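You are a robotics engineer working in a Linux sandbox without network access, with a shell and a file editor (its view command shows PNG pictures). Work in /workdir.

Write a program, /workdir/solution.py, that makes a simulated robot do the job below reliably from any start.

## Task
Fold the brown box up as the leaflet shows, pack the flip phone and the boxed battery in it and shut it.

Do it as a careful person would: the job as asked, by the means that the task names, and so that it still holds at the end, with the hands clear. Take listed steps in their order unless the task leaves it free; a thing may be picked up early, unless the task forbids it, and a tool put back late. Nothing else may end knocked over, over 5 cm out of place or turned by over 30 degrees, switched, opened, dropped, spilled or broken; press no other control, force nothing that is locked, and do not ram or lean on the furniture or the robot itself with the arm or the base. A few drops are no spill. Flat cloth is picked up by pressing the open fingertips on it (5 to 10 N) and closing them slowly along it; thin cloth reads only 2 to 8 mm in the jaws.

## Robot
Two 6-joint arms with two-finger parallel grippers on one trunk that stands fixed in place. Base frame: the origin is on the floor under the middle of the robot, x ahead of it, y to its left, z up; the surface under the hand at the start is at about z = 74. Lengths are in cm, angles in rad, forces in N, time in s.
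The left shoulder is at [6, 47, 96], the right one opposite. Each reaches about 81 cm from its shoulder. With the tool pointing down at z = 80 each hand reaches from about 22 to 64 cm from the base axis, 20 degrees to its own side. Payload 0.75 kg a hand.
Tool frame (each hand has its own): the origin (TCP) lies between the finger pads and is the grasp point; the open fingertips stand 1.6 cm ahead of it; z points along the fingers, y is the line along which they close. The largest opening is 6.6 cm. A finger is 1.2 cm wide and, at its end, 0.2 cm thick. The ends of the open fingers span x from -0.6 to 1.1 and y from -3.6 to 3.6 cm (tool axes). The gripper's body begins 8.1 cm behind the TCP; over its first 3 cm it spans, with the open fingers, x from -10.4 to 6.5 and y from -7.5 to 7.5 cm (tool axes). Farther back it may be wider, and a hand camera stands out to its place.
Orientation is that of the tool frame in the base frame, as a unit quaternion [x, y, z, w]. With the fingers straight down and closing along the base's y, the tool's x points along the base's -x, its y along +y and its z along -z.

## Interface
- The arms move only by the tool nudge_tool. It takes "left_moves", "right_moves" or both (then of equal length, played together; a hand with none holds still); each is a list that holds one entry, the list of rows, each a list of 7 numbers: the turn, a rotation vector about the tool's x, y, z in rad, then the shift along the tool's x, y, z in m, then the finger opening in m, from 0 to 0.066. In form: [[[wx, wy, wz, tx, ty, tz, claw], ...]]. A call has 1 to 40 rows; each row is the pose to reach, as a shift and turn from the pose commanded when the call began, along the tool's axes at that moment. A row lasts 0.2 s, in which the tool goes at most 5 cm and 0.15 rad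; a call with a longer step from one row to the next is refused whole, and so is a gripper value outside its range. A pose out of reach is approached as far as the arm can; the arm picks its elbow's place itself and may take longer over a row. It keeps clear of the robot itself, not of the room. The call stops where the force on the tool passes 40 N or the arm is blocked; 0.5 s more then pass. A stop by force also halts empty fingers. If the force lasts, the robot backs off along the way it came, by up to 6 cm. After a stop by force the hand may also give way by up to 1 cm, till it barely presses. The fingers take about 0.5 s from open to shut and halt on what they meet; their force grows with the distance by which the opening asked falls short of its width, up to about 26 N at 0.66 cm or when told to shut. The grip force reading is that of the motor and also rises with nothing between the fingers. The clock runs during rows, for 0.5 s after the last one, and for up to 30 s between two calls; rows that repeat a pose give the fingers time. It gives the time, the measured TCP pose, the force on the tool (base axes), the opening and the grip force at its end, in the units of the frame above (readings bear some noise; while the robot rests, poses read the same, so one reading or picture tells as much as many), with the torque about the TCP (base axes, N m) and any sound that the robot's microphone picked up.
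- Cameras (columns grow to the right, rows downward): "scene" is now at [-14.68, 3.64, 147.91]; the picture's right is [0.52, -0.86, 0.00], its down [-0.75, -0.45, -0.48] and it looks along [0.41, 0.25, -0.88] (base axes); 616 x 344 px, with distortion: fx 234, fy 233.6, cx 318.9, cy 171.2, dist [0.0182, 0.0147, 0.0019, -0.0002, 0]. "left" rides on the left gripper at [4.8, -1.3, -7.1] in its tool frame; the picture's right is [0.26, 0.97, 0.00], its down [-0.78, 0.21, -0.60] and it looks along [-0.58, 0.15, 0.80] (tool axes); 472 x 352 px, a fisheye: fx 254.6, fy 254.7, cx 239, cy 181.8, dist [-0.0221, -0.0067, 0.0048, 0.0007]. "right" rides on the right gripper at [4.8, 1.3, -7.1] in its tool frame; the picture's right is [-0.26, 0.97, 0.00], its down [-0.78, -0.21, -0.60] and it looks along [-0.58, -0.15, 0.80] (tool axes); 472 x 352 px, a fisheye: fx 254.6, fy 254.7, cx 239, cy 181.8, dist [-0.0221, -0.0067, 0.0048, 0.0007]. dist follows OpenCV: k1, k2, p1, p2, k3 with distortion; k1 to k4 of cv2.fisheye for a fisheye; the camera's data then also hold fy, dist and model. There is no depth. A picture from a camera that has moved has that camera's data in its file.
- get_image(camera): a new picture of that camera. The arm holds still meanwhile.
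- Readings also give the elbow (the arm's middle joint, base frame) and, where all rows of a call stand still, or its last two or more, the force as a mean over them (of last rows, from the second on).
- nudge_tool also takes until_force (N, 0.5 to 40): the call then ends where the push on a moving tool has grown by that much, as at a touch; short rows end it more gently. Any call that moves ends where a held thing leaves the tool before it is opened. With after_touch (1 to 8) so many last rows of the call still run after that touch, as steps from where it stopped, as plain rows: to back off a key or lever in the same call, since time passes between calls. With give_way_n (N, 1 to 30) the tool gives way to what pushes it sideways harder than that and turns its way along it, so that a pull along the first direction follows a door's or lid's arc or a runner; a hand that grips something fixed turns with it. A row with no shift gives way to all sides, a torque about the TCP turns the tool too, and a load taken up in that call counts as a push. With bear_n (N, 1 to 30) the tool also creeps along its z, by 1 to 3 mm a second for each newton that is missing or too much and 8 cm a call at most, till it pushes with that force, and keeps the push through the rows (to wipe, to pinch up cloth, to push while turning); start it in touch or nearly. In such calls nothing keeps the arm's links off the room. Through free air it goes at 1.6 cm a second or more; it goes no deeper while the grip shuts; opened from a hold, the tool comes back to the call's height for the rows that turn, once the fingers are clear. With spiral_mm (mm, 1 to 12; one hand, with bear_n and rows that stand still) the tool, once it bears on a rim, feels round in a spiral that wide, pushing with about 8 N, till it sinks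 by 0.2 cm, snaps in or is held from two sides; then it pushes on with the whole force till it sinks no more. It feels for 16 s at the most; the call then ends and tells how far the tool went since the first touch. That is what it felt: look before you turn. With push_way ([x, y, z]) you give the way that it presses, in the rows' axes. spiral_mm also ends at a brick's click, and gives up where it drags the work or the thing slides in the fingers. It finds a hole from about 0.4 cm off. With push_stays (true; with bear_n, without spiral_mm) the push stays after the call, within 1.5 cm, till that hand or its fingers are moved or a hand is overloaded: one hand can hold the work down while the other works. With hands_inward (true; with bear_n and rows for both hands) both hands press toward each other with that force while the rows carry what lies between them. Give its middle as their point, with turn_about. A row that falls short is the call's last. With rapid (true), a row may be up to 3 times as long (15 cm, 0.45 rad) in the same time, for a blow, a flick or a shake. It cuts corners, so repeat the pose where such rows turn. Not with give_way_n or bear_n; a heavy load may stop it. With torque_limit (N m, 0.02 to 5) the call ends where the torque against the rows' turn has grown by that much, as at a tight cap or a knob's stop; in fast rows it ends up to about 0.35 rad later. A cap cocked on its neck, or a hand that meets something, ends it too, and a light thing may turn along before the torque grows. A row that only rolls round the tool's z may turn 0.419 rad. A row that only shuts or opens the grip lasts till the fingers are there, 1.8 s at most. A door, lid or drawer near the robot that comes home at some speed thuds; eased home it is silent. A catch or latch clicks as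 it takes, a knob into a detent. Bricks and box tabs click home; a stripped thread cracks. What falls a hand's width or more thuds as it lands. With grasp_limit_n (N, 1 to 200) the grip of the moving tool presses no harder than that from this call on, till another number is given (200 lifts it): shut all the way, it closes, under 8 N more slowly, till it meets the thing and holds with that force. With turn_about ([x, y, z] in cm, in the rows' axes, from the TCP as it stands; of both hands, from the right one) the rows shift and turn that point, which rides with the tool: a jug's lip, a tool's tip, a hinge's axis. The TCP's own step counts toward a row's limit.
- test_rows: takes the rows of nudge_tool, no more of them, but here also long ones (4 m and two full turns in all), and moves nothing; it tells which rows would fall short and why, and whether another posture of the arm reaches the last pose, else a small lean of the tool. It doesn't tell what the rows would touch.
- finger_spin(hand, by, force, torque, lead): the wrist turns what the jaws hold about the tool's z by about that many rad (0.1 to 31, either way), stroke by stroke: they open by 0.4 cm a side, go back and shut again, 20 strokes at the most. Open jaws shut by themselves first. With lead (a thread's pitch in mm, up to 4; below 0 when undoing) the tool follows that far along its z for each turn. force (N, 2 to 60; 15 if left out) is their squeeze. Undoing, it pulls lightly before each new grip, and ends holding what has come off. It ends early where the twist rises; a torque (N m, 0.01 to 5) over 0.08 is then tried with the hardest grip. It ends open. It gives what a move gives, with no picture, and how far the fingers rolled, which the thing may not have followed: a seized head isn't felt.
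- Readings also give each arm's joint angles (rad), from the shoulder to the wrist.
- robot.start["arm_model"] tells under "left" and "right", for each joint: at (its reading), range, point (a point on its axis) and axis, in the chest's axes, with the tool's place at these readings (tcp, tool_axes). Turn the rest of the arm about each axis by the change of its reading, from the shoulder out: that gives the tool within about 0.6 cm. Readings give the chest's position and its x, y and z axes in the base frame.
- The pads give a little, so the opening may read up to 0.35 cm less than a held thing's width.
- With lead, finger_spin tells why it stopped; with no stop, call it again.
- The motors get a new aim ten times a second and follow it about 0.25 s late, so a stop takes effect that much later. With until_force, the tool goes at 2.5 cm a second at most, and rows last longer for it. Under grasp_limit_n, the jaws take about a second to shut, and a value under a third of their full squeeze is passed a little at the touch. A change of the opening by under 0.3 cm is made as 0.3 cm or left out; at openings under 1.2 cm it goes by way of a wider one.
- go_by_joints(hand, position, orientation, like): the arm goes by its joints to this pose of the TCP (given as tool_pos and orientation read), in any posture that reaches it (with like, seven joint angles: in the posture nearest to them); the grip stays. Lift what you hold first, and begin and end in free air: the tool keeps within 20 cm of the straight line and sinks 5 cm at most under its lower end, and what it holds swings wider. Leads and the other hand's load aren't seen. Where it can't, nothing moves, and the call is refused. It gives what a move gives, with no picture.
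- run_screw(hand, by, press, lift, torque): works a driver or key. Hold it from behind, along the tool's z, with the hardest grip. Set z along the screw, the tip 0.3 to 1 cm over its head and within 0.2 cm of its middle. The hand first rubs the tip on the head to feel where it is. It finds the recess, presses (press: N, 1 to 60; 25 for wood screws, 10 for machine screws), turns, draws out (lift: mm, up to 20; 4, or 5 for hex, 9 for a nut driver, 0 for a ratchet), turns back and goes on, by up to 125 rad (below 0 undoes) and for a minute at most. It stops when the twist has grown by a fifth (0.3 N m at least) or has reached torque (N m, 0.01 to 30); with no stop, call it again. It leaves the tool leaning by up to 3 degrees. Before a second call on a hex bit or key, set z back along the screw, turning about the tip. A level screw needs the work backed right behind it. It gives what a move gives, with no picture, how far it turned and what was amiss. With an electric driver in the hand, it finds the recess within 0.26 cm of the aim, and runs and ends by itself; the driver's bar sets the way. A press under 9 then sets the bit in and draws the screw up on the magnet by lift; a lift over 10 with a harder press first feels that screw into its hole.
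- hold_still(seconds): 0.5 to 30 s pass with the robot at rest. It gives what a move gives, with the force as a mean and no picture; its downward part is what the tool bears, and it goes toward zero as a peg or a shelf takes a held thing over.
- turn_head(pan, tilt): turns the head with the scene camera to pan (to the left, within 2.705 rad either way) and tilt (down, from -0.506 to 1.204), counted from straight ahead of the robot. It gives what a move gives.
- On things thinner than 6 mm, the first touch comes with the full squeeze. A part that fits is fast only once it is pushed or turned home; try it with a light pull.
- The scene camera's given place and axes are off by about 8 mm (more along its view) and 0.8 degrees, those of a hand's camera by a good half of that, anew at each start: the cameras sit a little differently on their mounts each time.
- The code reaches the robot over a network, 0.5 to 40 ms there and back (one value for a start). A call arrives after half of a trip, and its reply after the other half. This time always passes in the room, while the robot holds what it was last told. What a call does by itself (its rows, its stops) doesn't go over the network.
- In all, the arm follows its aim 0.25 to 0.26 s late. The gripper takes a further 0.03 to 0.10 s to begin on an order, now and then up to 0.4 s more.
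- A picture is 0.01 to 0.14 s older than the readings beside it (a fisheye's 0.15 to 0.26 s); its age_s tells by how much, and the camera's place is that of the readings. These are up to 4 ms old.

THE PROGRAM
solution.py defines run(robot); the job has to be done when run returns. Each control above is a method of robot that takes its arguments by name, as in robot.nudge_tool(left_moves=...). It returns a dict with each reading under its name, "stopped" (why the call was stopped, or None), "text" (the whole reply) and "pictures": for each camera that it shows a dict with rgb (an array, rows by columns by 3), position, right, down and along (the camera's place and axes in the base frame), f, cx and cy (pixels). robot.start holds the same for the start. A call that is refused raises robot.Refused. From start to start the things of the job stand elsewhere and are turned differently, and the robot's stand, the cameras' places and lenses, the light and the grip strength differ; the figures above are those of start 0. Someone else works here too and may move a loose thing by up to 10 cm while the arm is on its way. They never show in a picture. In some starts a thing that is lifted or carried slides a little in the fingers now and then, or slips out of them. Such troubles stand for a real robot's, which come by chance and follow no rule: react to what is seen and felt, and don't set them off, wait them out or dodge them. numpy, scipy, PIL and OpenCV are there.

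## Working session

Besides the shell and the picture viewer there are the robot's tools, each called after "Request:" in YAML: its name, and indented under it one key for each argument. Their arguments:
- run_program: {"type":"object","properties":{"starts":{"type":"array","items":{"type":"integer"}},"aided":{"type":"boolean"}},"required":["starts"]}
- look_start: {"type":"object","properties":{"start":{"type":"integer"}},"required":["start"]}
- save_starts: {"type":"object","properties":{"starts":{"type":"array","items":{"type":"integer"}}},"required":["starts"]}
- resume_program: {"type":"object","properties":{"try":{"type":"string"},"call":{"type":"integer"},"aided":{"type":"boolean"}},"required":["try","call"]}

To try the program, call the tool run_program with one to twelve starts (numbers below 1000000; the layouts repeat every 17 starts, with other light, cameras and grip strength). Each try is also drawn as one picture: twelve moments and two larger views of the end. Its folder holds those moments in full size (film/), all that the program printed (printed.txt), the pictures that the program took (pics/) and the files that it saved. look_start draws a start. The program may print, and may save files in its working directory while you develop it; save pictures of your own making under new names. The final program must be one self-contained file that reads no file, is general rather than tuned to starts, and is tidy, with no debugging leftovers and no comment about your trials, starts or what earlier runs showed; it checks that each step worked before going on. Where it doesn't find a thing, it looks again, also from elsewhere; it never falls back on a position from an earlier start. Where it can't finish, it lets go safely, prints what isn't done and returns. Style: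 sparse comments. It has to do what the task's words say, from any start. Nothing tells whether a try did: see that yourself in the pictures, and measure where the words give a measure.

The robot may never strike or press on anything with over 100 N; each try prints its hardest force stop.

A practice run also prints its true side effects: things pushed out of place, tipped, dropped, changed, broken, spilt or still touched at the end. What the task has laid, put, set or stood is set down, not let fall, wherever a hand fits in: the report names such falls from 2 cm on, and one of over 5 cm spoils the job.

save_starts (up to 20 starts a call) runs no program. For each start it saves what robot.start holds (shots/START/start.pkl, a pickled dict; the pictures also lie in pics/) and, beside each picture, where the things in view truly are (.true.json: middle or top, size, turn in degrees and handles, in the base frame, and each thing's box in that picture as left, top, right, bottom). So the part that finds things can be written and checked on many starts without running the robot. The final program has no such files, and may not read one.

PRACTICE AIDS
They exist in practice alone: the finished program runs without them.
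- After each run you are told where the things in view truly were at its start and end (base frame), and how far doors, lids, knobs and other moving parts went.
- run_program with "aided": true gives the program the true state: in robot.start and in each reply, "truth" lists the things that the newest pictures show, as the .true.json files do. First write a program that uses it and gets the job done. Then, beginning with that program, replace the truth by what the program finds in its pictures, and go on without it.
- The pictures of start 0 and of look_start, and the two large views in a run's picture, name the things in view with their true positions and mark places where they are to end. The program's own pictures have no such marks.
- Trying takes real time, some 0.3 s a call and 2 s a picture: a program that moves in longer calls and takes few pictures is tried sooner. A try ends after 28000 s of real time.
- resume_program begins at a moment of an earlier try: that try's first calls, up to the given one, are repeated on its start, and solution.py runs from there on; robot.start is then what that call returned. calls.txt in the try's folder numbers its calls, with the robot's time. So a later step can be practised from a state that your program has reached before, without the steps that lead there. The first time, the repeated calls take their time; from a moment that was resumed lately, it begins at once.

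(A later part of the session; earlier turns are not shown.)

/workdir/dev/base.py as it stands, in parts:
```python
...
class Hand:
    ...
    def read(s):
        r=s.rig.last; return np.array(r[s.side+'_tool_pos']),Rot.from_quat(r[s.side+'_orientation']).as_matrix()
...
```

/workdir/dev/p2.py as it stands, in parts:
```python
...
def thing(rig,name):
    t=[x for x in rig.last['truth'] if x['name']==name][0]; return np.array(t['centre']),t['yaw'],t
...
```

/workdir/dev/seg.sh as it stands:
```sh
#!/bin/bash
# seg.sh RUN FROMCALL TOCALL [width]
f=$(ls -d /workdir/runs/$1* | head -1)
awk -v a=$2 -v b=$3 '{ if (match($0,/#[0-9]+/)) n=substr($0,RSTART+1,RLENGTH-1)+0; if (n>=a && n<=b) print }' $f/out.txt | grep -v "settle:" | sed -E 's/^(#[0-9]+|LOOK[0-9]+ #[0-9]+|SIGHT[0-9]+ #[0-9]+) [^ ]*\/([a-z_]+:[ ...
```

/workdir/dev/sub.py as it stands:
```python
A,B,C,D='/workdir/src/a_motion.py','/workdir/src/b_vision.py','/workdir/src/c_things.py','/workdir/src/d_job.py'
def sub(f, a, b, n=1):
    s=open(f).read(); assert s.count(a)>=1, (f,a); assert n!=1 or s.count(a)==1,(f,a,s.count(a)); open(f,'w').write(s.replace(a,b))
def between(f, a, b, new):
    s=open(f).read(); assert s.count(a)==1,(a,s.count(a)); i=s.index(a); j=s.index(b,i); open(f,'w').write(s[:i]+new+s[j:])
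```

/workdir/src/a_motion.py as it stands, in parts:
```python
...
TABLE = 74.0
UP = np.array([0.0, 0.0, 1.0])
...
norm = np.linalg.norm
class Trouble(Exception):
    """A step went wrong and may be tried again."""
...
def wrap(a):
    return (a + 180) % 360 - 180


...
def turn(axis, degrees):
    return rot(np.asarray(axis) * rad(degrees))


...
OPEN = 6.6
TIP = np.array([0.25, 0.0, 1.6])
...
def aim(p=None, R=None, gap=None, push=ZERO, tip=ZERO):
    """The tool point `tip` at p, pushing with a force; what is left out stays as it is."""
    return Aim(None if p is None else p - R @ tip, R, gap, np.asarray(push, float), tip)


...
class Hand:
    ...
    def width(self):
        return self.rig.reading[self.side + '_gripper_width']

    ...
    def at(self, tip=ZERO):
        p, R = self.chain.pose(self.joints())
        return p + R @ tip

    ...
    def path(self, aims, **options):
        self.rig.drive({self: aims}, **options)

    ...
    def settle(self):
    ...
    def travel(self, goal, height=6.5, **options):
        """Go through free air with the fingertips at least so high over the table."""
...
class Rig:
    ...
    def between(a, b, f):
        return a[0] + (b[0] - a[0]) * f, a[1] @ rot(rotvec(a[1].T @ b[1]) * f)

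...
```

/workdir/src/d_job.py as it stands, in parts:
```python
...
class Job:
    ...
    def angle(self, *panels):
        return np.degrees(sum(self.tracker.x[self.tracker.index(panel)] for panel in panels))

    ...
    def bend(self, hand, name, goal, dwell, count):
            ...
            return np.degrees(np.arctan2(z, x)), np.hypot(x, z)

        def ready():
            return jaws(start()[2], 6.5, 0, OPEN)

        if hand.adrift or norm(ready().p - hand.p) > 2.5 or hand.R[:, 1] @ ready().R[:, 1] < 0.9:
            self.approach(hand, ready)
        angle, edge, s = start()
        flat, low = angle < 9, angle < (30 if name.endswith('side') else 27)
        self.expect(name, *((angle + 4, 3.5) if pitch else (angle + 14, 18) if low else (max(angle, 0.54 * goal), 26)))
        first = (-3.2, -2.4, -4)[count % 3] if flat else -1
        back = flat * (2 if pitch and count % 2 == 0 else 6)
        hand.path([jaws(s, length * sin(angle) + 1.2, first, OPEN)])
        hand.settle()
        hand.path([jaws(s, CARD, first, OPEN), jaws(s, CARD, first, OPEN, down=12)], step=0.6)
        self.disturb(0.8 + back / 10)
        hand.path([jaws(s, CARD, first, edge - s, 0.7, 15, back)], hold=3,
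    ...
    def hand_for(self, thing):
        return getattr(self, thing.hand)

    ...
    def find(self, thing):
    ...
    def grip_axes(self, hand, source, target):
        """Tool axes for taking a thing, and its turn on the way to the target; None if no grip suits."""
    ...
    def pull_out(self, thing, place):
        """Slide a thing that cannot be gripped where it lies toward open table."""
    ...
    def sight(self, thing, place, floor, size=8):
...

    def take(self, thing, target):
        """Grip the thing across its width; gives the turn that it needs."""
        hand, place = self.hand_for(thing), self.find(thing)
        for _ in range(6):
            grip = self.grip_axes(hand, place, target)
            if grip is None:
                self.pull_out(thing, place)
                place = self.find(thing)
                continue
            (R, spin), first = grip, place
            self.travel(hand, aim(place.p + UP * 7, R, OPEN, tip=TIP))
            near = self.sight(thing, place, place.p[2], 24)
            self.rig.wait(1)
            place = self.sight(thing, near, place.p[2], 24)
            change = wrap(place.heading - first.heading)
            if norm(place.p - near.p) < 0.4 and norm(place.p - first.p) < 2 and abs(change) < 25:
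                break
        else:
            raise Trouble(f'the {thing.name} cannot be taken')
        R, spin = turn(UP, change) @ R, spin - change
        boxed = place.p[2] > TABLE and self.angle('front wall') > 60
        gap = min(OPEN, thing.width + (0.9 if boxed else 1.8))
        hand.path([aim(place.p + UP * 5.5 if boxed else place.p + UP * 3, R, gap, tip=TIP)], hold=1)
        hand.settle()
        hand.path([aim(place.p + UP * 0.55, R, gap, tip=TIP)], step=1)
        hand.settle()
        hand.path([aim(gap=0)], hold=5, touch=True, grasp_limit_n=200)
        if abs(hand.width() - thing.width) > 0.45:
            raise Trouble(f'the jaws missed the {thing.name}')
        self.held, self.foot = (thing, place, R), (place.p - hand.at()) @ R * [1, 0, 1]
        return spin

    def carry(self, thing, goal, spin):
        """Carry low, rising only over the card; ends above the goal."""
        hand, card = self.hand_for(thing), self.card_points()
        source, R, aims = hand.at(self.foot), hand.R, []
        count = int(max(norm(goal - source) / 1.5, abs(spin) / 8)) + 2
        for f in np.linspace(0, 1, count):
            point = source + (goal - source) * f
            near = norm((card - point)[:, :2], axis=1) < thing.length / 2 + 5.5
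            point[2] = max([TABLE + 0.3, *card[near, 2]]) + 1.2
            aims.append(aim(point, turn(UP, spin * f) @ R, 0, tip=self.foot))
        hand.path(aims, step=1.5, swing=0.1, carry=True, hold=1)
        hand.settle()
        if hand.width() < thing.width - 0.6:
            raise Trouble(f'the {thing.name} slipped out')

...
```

```bash
cd /workdir && cat dev/hooks.py | cut -c1-260; ls runs | tail -20; grep -n "TROUBLE" runs/054_31*/out.txt | cut -c1-300
```

```text
# ======== dev hooks
import sys,os,pickle,base64,traceback,zlib
np.set_printoptions(precision=2,suppress=True,linewidth=200)
OUT=open('out.txt','w'); LOOKS=[]; MARKS={}; ST=dict(n=0,T=[],job=None,ang={},pose=None)
def log(*a): print(*a,file=OUT,flush=True)
def abbr(n): return ''.join(w[0] if w!='wing' else 'W' for w in n.split())
def take_truth(r):
    if r.get('truth'):
        ST['T']=r['truth']; ST['fresh']=set()
        for t in r['truth']:
            if t['name']=='brown box': ST['pose']=np.r_[t['centre'][:2],t['yaw']+90]; ST['tilt']=t['tilt']; ST['fresh'].add('pose')
            elif 'now' in t and t['name'].startswith('brown box'): ST['ang'][t['name'][10:]]=t['now']; ST['fresh'].add(t['name'][10:])
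class Proxy:
    def __init__(s,robot): s.r=robot; s.start=robot.start; s.Refused=robot.Refused
    def __getattr__(s,name):
        def f(**kw):
            old=dict(ST['ang']); r=getattr(s.r,name)(**kw); ST['n']+=1; take_truth(r)
            extra=[l for l in r['text'].split('\n') if l.strip() and not l.startswith(('t:','left_','right_','chest','head pan','left joints','right joints','stops so far'))]
            if extra and name!='get_image': log('   ! #%d'%ST['n'],' | '.join(extra)[:200])
            return r
        return f
def where(): return '/'.join('%s:%d'%(f.name,f.lineno) for f in traceback.extract_stack() if 'solution' in f.filename and f.name not in('run','attempt','path','drive','drive_','where','<module>','track_','look','look_','shift','view','locate_','<lambda>'))[-46
_drive=Rig.drive; SHOWN={}
def drive_(s,paths,*a,**k):
    try: return _drive(s,paths,*a,**k)
    finally:
        job=ST['job']; ch=' '.join('%s=%.0f'%(abbr(n),v) for n,v in ST['ang'].items() if abs(v-SHOWN.get(n,0))>1.5); SHOWN.update({n:v for n,v in ST['ang'].items() if abs(v-SHOWN.get(n,0))>1.5})
        if ST['pose'] is not None and (abs(ST['pose']-SHOWN.get('pose',0))>[.15,.15,1.5]).any(): SHOWN['pose']=ST['pose']; ch+=' box%s'%ST['pose']
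        if ST.get('tilt'): ch+=' TILT%d'%ST['tilt']
        for h in paths: log('#%d'%ST['n'],where(),h.side[0],job.local(h.at(h.tip)).round(1),'e',((h.at(h.tip)-h.p-h.R@h.tip)@job.axes).round(1),'g%.2f'%h.width(),'F',np.round(s.reading[h.side+'_contact_force']),ch)
Rig.drive=drive_
def pack_view(v):
    p={k:x for k,x in v.picture.items() if k!='rgb'}; p['png']=cv2.imencode('.png',v.picture['rgb'])[1]
    return dict(pic=p,side=v.hand and v.hand.side,way=v.way.copy() if v.hand else None,read={k:x for k,x in ST['job'].rig.reading.items() if k not in('pictures','text','truth')})
_track=Job.track; _fit=Tracker.fit
def fit_(s,views):
    r=_fit(s,views); ST['fit']=r; return r
Tracker.fit=fit_
def track_(s,views):
    tr=s.tracker; rec=dict(n=ST['n'],where=where(),views=[pack_view(v) for v in views],x=tr.x.copy(),P=tr.P.copy(),fl=dict(tr.finger_looks),places={t.name:tuple(p) for t,p in s.places.items()},ang=dict(ST['ang']),pose=ST['pose'],fresh=set(ST.get('fresh',())),T
    ok=_track(s,views); x=ST['fit'][0]; rec['post']=x.copy(); LOOKS.append(rec); msg=''
    if ST['pose'] is not None:
        msg='dpose %s'%(np.r_[x[:2],np.degrees(x[2])]-ST['pose']).round(1)
        for n,v in ST['ang'].items():
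            i=tr.index(n); e=np.degrees(x[i])-v
            if n in ST['fresh'] and (abs(e)>2.5 or rec['P'][i,i]>rad(3)**2): msg+=' %s=%.0f(%+.1f)'%(abbr(n),v,e)
            if FIX and n in ST['fresh'] and abs(e)>FIX: tr.assume(i,rad(v),rad(1)); msg+='FIXED'
    else: msg='pose %s '%s.pose().round(1)+' '.join('%s=%.0f'%(abbr(n),np.degrees(x[tr.index(n)])) for n in tr.blank.names[1:] if rec['P'][tr.index(n),tr.index(n)]>rad(2)**2)
    log('LOOK%d #%d'%(len(LOOKS)-1,ST['n']),where(),'ok' if ok else 'FAILED',np.array(ST['fit'][2]),msg)
    if not ok and FIX and 'pose' in ST['fresh']:
        tr.assume(np.arange(3),np.r_[ST['pose'][:2],rad(ST['pose'][2])],np.r_[.2,.2,rad(.7)]); _track(s,views); log('   refit',np.array(ST['fit'][2])); return True
    return ok
Job.track=track_
_loc=locate_finely; SIGHTS=[]
def locate_(tracker,view,thing,*a):
    r=_loc(tracker,view,thing,*a); t=[t for t in ST['T'] if t['name']==thing.name]; msg=''
    if t: msg='err %s %.0f'%(r[0].p+UP*thing.height/2-t[0]['centre'],wrap(r[0].heading-t[0]['yaw']-90*(thing is BATTERY)))
    SIGHTS.append(dict(n=ST['n'],view=pack_view(view),x=tracker.x.copy(),thing=thing.name,args=a,t=t,r=(tuple(r[0]),r[1])))
    log('SIGHT%d #%d'%(len(SIGHTS)-1,ST['n']),where(),thing.name,r[0].p.round(1),r[0].heading,'%.2f'%r[1],msg); return r
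locate_finely=locate_
def mark(job,name):
    log('MARK',name,ST['n'],'t=%.0f'%job.rig.reading['t'])
    MARKS[name]=zlib.compress(pickle.dumps(dict(n=ST['n'],x=job.tracker.x,P=job.tracker.P,lj=job.tracker.last_joints,fl=job.tracker.finger_looks,casts=job.casts,places={t.name:tuple(p) for t,p in job.places.items()},ang=ST['ang'],pose=ST['pose'],
        extra={k:v for k,v in job.__dict__.items() if isinstance(v,(int,float,bool,str,set))},clicks=job.rig.clicks,read={k:v for k,v in job.rig.reading.items() if k not in('pictures','text','truth','arm_model')},
        hands={h.side:dict({k:v for k,v in h.__dict__.items() if k not in('rig','chain')},chain=h.chain.__dict__) for h in(job.left,job.right)})))
def marked(name):
    f=getattr(Job,name)
    def g(s,*a,**k):
        key=name+''.join('_'+(abbr(x) if isinstance(x,str) else x.name[0] if isinstance(x,Thing) else '') for x in a[:2] if isinstance(x,(str,Thing))); i=0
        while key+'.%d'%i in MARKS: i+=1
        mark(s,key+'.%d'%i); return f(s,*a,**k)
    g.__name__='where'; g.__code__=g.__code__.replace(co_name='where'); setattr(Job,name,g)
for name in 'survey clear_table fold_sides fold_ears fold_ear fold_front raise_front_wall roll_hem seat_hem press_hem fold_lid_flaps fold pack_things pack move_box shut swing_lid tuck_flap'.split():
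    if hasattr(Job,name): marked(name)
_recover=Job.recover
def recover_(s):
    log('TROUBLE #%d'%ST['n'],sys.exc_info()[1],[f'{f.name}:{f.lineno}' for f in traceback.extract_tb(sys.exc_info()[2])][1:7]); ST['troubles']=ST.get('troubles',0)+1
    if ST['troubles']>MAXTROUBLE: raise SystemExit
    return _recover(s)
Job.recover=recover_
_init=Job.__init__
def init_(s,robot):
    take_truth(robot.start)
    if not SAVED: _init(s,Proxy(robot)); ST['job']=s; return
    m=min((pickle.loads(zlib.decompress(base64.b64decode(b))) for b in SAVED),key=lambda m:abs(m['read']['t']-robot.start['t'])+10*sum(norm(np.subtract(m['read'][k],robot.start[k])) for k in('left_tool_pos','right_tool_pos'))); P=Proxy(robot); P.start=dict(rob
    ci=Chain.__init__; Chain.__init__=lambda c,start,side: c.__dict__.update(m['hands'][side]['chain']); _init(s,P); Chain.__init__=ci
    for h in(s.left,s.right): h.__dict__.update({k:v for k,v in m['hands'][h.side].items() if k!='chain'})
    tr=s.tracker; tr.found=True; tr.x,tr.P,tr.last_joints,tr.finger_looks=m['x'],m['P'],m['lj'],m['fl']; s.casts=m['casts']; s.__dict__.update(m['extra']); s.rig.clicks=m['clicks']
    s.places={t:Place(*m['places'][t.name]) for t in(PHONE,BATTERY) if t.name in m['places']}; ST.update(n=m['n'],job=s,ang=m['ang'],pose=m['pose']); take_truth(robot.start)
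Job.__init__=init_
_steps=Job.steps
Job.steps=lambda s: PLAN(s,_steps(s))
_run=run
def run(robot):
    try: _run(robot)
    except SystemExit: log('GAVE UP')
    except Exception: log('CRASH',traceback.format_exc()); raise
    finally:
        job=ST['job']; log('END t=%.0f'%job.rig.reading['t'],{abbr(k):round(v) for k,v in ST['ang'].items()})
        pickle.dump(dict(looks=LOOKS,sights=SIGHTS,casts=job.casts,chains={h.side:h.chain.__dict__ for h in(job.left,job.right)}),open('looks.pkl','wb')); pickle.dump(MARKS,open('marks.pkl','wb'))
051_start25
052_start21
053_start27
053_start28
053_start29
053_start32
053_start33
053_start34
054_start23
054_start24
054_start25
054_start26
054_start27
054_start29
054_start30
054_start31
055_start26
056_start26
057_start26
058_start26grep: runs/054_31*/out.txt: No such file or directory
```

```bash
cd /workdir && d=$(ls -d runs/054_start31); grep -n "TROUBLE" $d/out.txt | cut -c1-300; grep -n "SIGHT" $d/out.txt | cut -c1-200
```

```text
58:TROUBLE #71 stopped in row 3 (left hand): the force on the tool passed its limit at 62 N (the readings are from after the stop); the commanded pose is now the measured one ['where:1898', 'clear_table:1608', 'set_aside:1598', 'take:1552', 'path:215', 'drive_:1852']
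32:SIGHT0 #45 clear_table:1605/find:1485 boxed battery [ 53.6 -11.4  74. ] 144 0.41 err [-0.13 -0.72  0.  ] -3
33:SIGHT1 #46 _table:1606/set_aside:1598/take:1530/find:1485 boxed battery [ 53.6 -11.4  74. ] 144 0.41 err [-0.13 -0.72  0.  ] -3
35:SIGHT2 #48 table:1606/set_aside:1598/take:1539/sight:1521 boxed battery [ 53.6 -11.5  74. ] 146 0.87 err [-0.09 -0.82  0.  ] -1
36:SIGHT3 #50 table:1606/set_aside:1598/take:1541/sight:1521 boxed battery [ 53.5 -11.4  74. ] 148 0.87 err [-0.18 -0.7   0.  ] 1
47:SIGHT4 #61 clear_table:1606/set_aside:1600/sight:1521 boxed battery [ 51.3 -13.4  74. ] 270 0.77 err [-0.57 -0.38  0.  ] 0
50:SIGHT5 #64 clear_table:1607/find:1485 flip phone [31.  36.9 74. ] 274 0.59 err [ 0.2  -0.42  0.  ] -8
51:SIGHT6 #65 _table:1608/set_aside:1598/take:1530/find:1485 flip phone [30.9 36.9 74. ] 276 0.59 err [ 0.07 -0.42  0.  ] -6
53:SIGHT7 #67 table:1608/set_aside:1598/take:1539/sight:1521 flip phone [31.  36.7 74. ] 282 0.79 err [ 0.16 -0.63  0.  ] 0
54:SIGHT8 #69 table:1608/set_aside:1598/take:1541/sight:1521 flip phone [31.  36.7 74. ] 282 0.79 err [ 0.16 -0.63  0.  ] 0
65:SIGHT9 #79 clear_table:1605/find:1485 boxed battery [ 51.7 -13.6  74. ] 266 0.37 err [-0.2  -0.63  0.  ] -4
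66:SIGHT10 #80 clear_table:1607/find:1485 flip phone [28.2 32.  74. ] 274 0.58 err [ 0.41 -0.2   0.  ] -14
67:SIGHT11 #81 _table:1608/set_aside:1598/take:1530/find:1485 flip phone [28.2 32.  74. ] 274 0.58 err [ 0.45 -0.2   0.  ] -14
69:SIGHT12 #83 table:1608/set_aside:1598/take:1539/sight:1521 flip phone [27.9 31.7 74. ] 288 0.79 err [ 0.12 -0.53  0.  ] 0
70:SIGHT13 #85 table:1608/set_aside:1598/take:1541/sight:1521 flip phone [27.9 31.7 74. ] 288 0.78 err [ 0.12 -0.53  0.  ] 0
84:SIGHT14 #99 clear_table:1608/set_aside:1600/sight:1521 flip phone [39.3 42.  74. ] 0 0.83 err [ 0.23 -0.7   0.  ] 1
559:SIGHT15 #614 pack_things:1647/pack:1625/take:1530/find:1485 boxed battery [ 51.7 -13.8  74. ] 266 0.37 err [-0.2  -0.76  0.  ] -4
561:SIGHT16 #616 ack_things:1647/pack:1625/take:1539/sight:1521 boxed battery [ 51.6 -13.6  74. ] 270 0.84 err [-0.29 -0.64  0.  ] 0
562:SIGHT17 #618 ack_things:1647/pack:1625/take:1541/sight:1521 boxed battery [ 51.5 -13.6  74. ] 270 0.82 err [-0.38 -0.65  0.  ] 0
573:SIGHT18 #629 pack_things:1647/pack:1627/check_grip:1579 boxed battery [41.9  2.8 79.5] 268 0.87 err [ 0.08 -0.46 -0.35] 1
582:SIGHT19 #639 pack_things:1647/pack:1634/sight:1521 boxed battery [42.   3.  74.3] 268 0.88 err [-0.09 -0.35 -0.02] 0
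587:SIGHT20 #644 pack_things:1648/pack:1625/take:1530/find:1485 flip phone [39.3 42.  74. ] 356 0.59 err [ 0.23 -0.7   0.  ] -3
589:SIGHT21 #646 ack_things:1648/pack:1625/take:1539/sight:1521 flip phone [39.4 42.  74. ] 0 0.88 err [ 0.32 -0.7   0.  ] 1
590:SIGHT22 #648 ack_things:1648/pack:1625/take:1541/sight:1521 flip phone [39.4 42.  74. ] 0 0.88 err [ 0.32 -0.7   0.  ] 1
598:SIGHT23 #656 pack_things:1648/pack:1627/check_grip:1579 flip phone [34.1  3.  79.3] -4 0.88 err [-0.   -0.64 -0.3 ] -2
606:SIGHT24 #665 pack_things:1648/pack:1634/sight:1521 flip phone [35.6  2.5 74.3] -2 0.86 err [-0.02 -0.49 -0.02] 0
```

```bash
cd /workdir && dev/seg.sh 054_start31 64 80 200; sed -n 60,80p runs/054_start31/calls.txt | cut -c1-160; grep -n -i "moved\|someone" runs/054_start31/*.txt | head
```

```text
SIGHT5 #64 find:1485 flip phone [31 36.9 74 ] 274 0.59 err [0.2 -0.42 0 ] -8
SIGHT6 #65 find:1485 flip phone [30.9 36.9 74 ] 276 0.59 err [0.07 -0.42 0 ] -6
#66 travel:248 l [-2.6 29 8.5] e [0.1 0 0 ] g6.60 F [2 0 4] 
SIGHT7 #67 sight:1521 flip phone [31 36.7 74 ] 282 0.79 err [0.16 -0.63 0 ] 0
SIGHT8 #69 sight:1521 flip phone [31 36.7 74 ] 282 0.79 err [0.16 -0.63 0 ] 0
#70 take:1550 l [-2.7 29.1 2.8] e [0 0 0] g6.60 F [2 0 3] 
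 ! #71 stopped in row 3 (left hand): the force on the tool passed its limit at 62 N (the readings are from after the stop); the commanded pose is now the measured one
#71 take:1552 l [-2.6 28.8 3.5] e [0 0 0] g6.60 F [-1 -1 6] 
TROUBLE #71 stopped in row 3 (left hand): the force on the tool passed its limit at 62 N (the readings are from after the stop); the commanded pose is now the measured one ['where:1898', 'clear_table:
#72 withdraw:1786 l [-2.6 28.8 3.5] e [0 0 0] g6.60 F [-1 0 3] 
#73 withdraw:1787 l [-2.6 28.7 3.5] e [-0 -0 0] g6.60 F [-0 1 2] 
#74 withdraw:1788 l [-2.4 28.5 12.9] e [0.2 -0.3 0.4] g6.60 F [-1 1 -5] 
#75 travel:248 l [1.7 31.7 23.2] e [0 -0.2 0.4] g6.60 F [-0 0 -4] 
LOOK13 #78 recover:1813 ok [0.96 1 0.98] dpose [-0.1 -0.5 -1.3]
MARK clear_table.1 78 t=98
SIGHT9 #79 find:1485 boxed battery [51.7 -13.6 74 ] 266 0.37 err [-0.2 -0.63 0 ] -4
SIGHT10 #80 find:1485 flip phone [28.2 32 74 ] 274 0.58 err [0.41 -0.2 0 ] -14
60 79.8 s nudge_tool
61 79.8 s get_image
62 80.8 s nudge_tool
63 84.2 s nudge_tool
64 84.2 s get_image
65 84.4 s get_image
66 88.4 s nudge_tool
67 88.4 s get_image
68 89.9 s hold_still
69 89.9 s get_image
70 91.1 s nudge_tool
71 92.4 s nudge_tool
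72 93.1 s nudge_tool
73 94.2 s nudge_tool
74 95.6 s nudge_tool
75 98.3 s nudge_tool
76 98.3 s get_image
77 98.3 s get_image
78 98.4 s get_image
79 98.6 s get_image
80 98.7 s get_image
```

```bash
cd /workdir && python3 dev/passes.py 053 054 2>&1 | cut -c1-260 | head -60
```

```text
ls 12>31>31 F22F; 12>51>27 F21; 12>66>32 F23; 12>66>32 F26; 13>13>12 F26; 14>69>34 F27; 15>67>33 F24; 15>69>35 F29; 16>68>34 F25; 16>67>33 F26; 17>58>27 F26; 18>67>33 F27; 18>61>29 F20; 18>61>29 F23; 20>96>51 F22; 25>62>32 F36F; 27>137>82 F28; 27>90>47 F19F; 2
rs 13>51>22 F16; 15>52>24 F16; 17>62>31 F19; 17>56>27 F15; 18>62>30 F18; 18>58>26 F21; 18>60>28 F18; 18>61>30 F18; 18>61>29 F24; 18>58>26 F19; 18>59>27 F16; 19>60>28 F19; 22>69>36 F19; 22>63>32 F19; 24>68>33 F19; 26>70>35 F20; 26>69>34 F26; 27>68>34 F23; 27>67
rlW 12>52>24 F18; 12>112>57 F24; 17>70>35 F17; 18>62>28 F23; 20>101>51 F19; 20>65>32 F25; 21>65>30 F23; 21>76>39 F30; 24>126>77 F20; 25>149>86 F21; 28>108>62 F22; 30>127>66 F22RF; 31>109>62 F24; 32>152>90 F25; 35>162>95 F20; 38>139>74 F24RF; 39>165>97 F21; 51>
llW 18>112>58 F17; 19>119>63 F21; 19>119>63 F19; 20>119>61 F17; 20>110>58 F21; 21>118>61 F20; 21>146>84 F31; 22>111>62 F29; 26>132>84 F26; 34>154>89 F19; 39>161>95 F26; 58>161>92 F23; 58>166>97 F24; 61>155>96 F24; 61>155>96 F23; 62>165>97 F24; 63>158>94 F23; 6
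lf 14>78>40 F23; 16>73>37 F22; 16>65>32 F20; 16>104>54 F22; 17>62>30 F27; 17>105>54 F18; 18>67>33 F26; 18>69>34 F26; 19>72>36 F29; 20>68>34 F24; 22>114>59 F21; 30>111>64 F28; 32>114>66 F25; 33>111>56 F24; 34>112>64 F27; 34>117>65 F26; 36>124>70 F23; 37>120>61 
```

```bash
cd /workdir && python3 dev/passes.py 053 054 2>&1 | head -2 | fold -w 250
```

```text
ls 12>31>31 F22F; 12>51>27 F21; 12>66>32 F23; 12>66>32 F26; 13>13>12 F26; 14>69>34 F27; 15>67>33 F24; 15>69>35 F29; 16>68>34 F25; 16>67>33 F26; 17>58>27 F26; 18>67>33 F27; 18>61>29 F20; 18>61>29 F23; 20>96>51 F22; 25>62>32 F36F; 27>137>82 F28; 27>90>
47 F19F; 29>81>60 F39F; 29>125>71 F26; 31>31>13 F26; 32>32>12 F23; 32>140>84 F26; 32>142>86 F27; 33>141>86 F27; 33>141>85 F27; 33>136>80 F26; 34>140>86 F27; 34>142>85 F27; 35>141>84 F25; 47>142>86 F27; 51>142>87 F27; 60>144>88 F25; 71>144>91 F27; 80>
144>92 F26; 82>144>90 F24; 84>146>90 F24; 84>145>92 F24; 85>147>91 F25; 85>145>91 F26; 86>148>92 F23; 86>145>91 F25; 86>150>92 F25; 87>149>92 F24F
rs 13>51>22 F16; 15>52>24 F16; 17>62>31 F19; 17>56>27 F15; 18>62>30 F18; 18>58>26 F21; 18>60>28 F18; 18>61>30 F18; 18>61>29 F24; 18>58>26 F19; 18>59>27 F16; 19>60>28 F19; 22>69>36 F19; 22>63>32 F19; 24>68>33 F19; 26>70>35 F20; 26>69>34 F26; 27>68>34 
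F23; 27>67>33 F23; 28>79>44 F29; 28>69>34 F22; 29>108>56 F21; 30>138>82 F22; 30>73>36 F21; 31>133>71 F23; 32>140>83 F25; 33>141>85 F23; 33>141>84 F24; 34>139>83 F22; 34>141>84 F26; 34>140>85 F25; 35>139>83 F26; 36>138>82 F19; 36>141>85 F27; 44>138>84
 F22; 56>142>86 F23; 71>144>92 F25; 82>143>87 F20; 82>144>88 F22; 83>141>85 F20; 83>144>88 F23; 83>143>88 F23; 84>143>88 F17; 84>143>88 F24; 84>143>88 F25; 85>140>85 F23; 85>143>87 F19; 85>141>85 F16; 85>141>85 F16; 86>145>87 F21
```

```bash
cd /workdir && cat dev/passes.py | cut -c1-220; for r in runs/053* runs/054*; do python3 dev/passes.py $(basename $r) | head -1 | grep -E "3[12]>3[12]>1" | sed "s|^|$r |" | cut -c1-200; done
```

```text
# per bend pass: flap, start angle, stage, max force, peak angle, end angle
import re,sys,glob
import numpy as np
rows=[]
for d in sorted(sum((glob.glob(f'/workdir/runs/{r}*') for r in sys.argv[1:]),[])):
    cur=None; ang={}; P=None
    for l in open(d+'/out.txt'):
        m=re.match(r'MARK (fold_(?:ls|rs|rlW|llW|lf|front))\.',l)
        if m: cur=m[1][5:].replace('front','iw')
        if l.startswith('#'):
            isb=re.search(r'bend:(\d+) ',l)
            if isb and P is None: P=dict(run=d.split('/')[-1],f=cur,a0=ang.get(cur,0),F=0,peak=0,n=l.split()[0],lines=0,ev=0,stop='')
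            for k,v in re.findall(r'(\w+)=(-?\d+)',l): ang[k]=int(v)
            if isb:
                F=np.array(re.search(r'F \[(.*?)\]',l)[1].split(),float); P['F']=max(P['F'],np.linalg.norm(F)); P['peak']=max(P['peak'],ang.get(cur,0)); P['lines']+=1
        if P and l.startswith('   !') and 'held thing' not in l: P['stop']+='R' if 'reach' in l else 'F'
        if P and (re.match(r'LOOK\d+ \S+ \S*(bend|recover):\d+ ',l)):
            m=re.search(cur+r'=(-?\d+)\(([-+.\d]+)',l); P['a1']=ang.get(cur,0); P['err']=m[2] if m else ''; rows.append(P); P=None
for f in 'ls','rs','rlW','llW','lf':
    print(f, '; '.join('%d>%d>%d F%.0f%s'%(p['a0'],p['peak'],p['a1'],p['F'],p['stop']) for p in sorted((p for p in rows if p['f']==f and p['a0']>=12),key=lambda p:p['a0'])))
runs/053_start27 ls 12>31>31 F22F; 13>13>12 F26; 25>62>32 F36F; 31>31>13 F26; 32>32>12 F23
```

```bash
cd /workdir && cat > /tmp/e.py <<'EOF'
exec(open('/workdir/dev/sub.py').read())
sub(D,"(30 if name.endswith('side') else 27)","(33.5 if name.endswith('side') else 27)")
between(D,"    def take(self, thing, target):","    def carry(self, thing, goal, spin):",'''    def take(self, thing, target):
        """Grip the thing across its width; gives the turn that it needs."""
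        hand, place = self.hand_for(thing), self.find(thing)
        for _ in range(6):
            grip = self.grip_axes(hand, place, target)
            if grip is None:
                self.pull_out(thing, place)
                place = self.find(thing)
                continue
            (R, spin), floor = grip, place.p[2]
            boxed = floor > TABLE and self.angle('front wall') > 60
            gap = min(OPEN, thing.width + (0.9 if boxed else 1.8))
            for height, slack in (7, 2), (5.5 if boxed else 3, 0.8):
                self.travel(hand, aim(place.p + UP * height, R, gap if height < 7 else OPEN, tip=TIP))
                before, place = place, self.sight(thing, place, floor, 24)
                change = wrap(place.heading - before.heading)
                if norm(place.p - before.p) > slack or abs(change) > 12 * slack:
                    break
                R, spin = turn(UP, change) @ R, spin - change
            else:
                break
        else:
            raise Trouble(f'the {thing.name} cannot be taken')
        hand.path([aim(place.p + UP * height, R, gap, tip=TIP)])
        hand.settle()
        hand.path([aim(place.p + UP * 0.55, R, gap, tip=TIP)], step=0.5, touch=True)
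        if hand.at(TIP)[2] > floor + 1.3:
            raise Trouble(f'a finger came down on the {thing.name}')
        hand.settle()
        hand.path([aim(gap=0)], hold=5, touch=True, grasp_limit_n=200)
        if abs(hand.width() - thing.width) > 0.45:
            raise Trouble(f'the jaws missed the {thing.name}')
        self.held, self.foot = (thing, place, R), (place.p - hand.at()) @ R * [1, 0, 1]
        return spin

''')
EOF
python3 /tmp/e.py; grep -n "def travel" -A6 src/a_motion.py | head -12
```

```text
230:    def travel(self, goal, height=6.5, **options):
231-        """Go through free air with the fingertips at least so high over the table."""
232-        if not self.adrift and norm(self.p - goal.p) < 4 and norm(rotvec(self.R @ goal.R.T)) < 0.4:
233-            return self.path([goal], hold=1, **options)
234-        rise = height - lowest(self.p, self.R, self.gap)
235-        if rise > 0.3:
236-            self.shift(UP * rise, **options)
```

```bash
cd /workdir && cat > /tmp/e.py <<'EOF'
exec(open('/workdir/dev/sub.py').read())
between(D,"            for height, slack in (7, 2)","        hand.path([aim(place.p + UP * 0.55",'''            self.travel(hand, aim(place.p + UP * 7, R, OPEN, tip=TIP))
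            for slack in 2, 0.8:
                before, place = place, self.sight(thing, place, floor, 24)
                change = wrap(place.heading - before.heading)
                if norm(place.p - before.p) > slack or abs(change) > 12 * slack:
                    break
                R, spin = turn(UP, change) @ R, spin - change
                hand.path([aim(place.p + UP * (5.5 if boxed else 3), R, gap, tip=TIP)], hold=1)
                hand.settle()
            else:
                break
        else:
            raise Trouble(f'the {thing.name} cannot be taken')
''')
EOF
python3 /tmp/e.py; grep -n "def take" -A42 src/d_job.py; python3 dev/build.py fix=0 trouble=8
```

```text
658:    def take(self, thing, target):
659-        """Grip the thing across its width; gives the turn that it needs."""
660-        hand, place = self.hand_for(thing), self.find(thing)
661-        for _ in range(6):
662-            grip = self.grip_axes(hand, place, target)
663-            if grip is None:
664-                self.pull_out(thing, place)
665-                place = self.find(thing)
666-                continue
667-            (R, spin), floor = grip, place.p[2]
668-            boxed = floor > TABLE and self.angle('front wall') > 60
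669-            gap = min(OPEN, thing.width + (0.9 if boxed else 1.8))
670-            self.travel(hand, aim(place.p + UP * 7, R, OPEN, tip=TIP))
671-            for slack in 2, 0.8:
672-                before, place = place, self.sight(thing, place, floor, 24)
673-                change = wrap(place.heading - before.heading)
674-                if norm(place.p - before.p) > slack or abs(change) > 12 * slack:
675-                    break
676-                R, spin = turn(UP, change) @ R, spin - change
677-                hand.path([aim(place.p + UP * (5.5 if boxed else 3), R, gap, tip=TIP)], hold=1)
678-                hand.settle()
679-            else:
680-                break
681-        else:
682-            raise Trouble(f'the {thing.name} cannot be taken')
683-        hand.path([aim(place.p + UP * 0.55, R, gap, tip=TIP)], step=0.5, touch=True)
684-        if hand.at(TIP)[2] > floor + 1.3:
685-            raise Trouble(f'a finger came down on the {thing.name}')
686-        hand.settle()
687-        hand.path([aim(gap=0)], hold=5, touch=True, grasp_limit_n=200)
688-        if abs(hand.width() - thing.width) > 0.45:
689-            raise Trouble(f'the jaws missed the {thing.name}')
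690-        self.held, self.foot = (thing, place, R), (place.p - hand.at()) @ R * [1, 0, 1]
691-        return spin
692-
693-    def carry(self, thing, goal, spin):
694-        """Carry low, rising only over the card; ends above the goal."""
695-        hand, card = self.hand_for(thing), self.card_points()
696-        source, R, aims = hand.at(self.foot), hand.R, []
697-        count = int(max(norm(goal - source) / 1.5, abs(spin) / 8)) + 2
698-        for f in np.linspace(0, 1, count):
699-            point = source + (goal - source) * f
700-            near = norm((card - point)[:, :2], axis=1) < thing.length / 2 + 5.5
```

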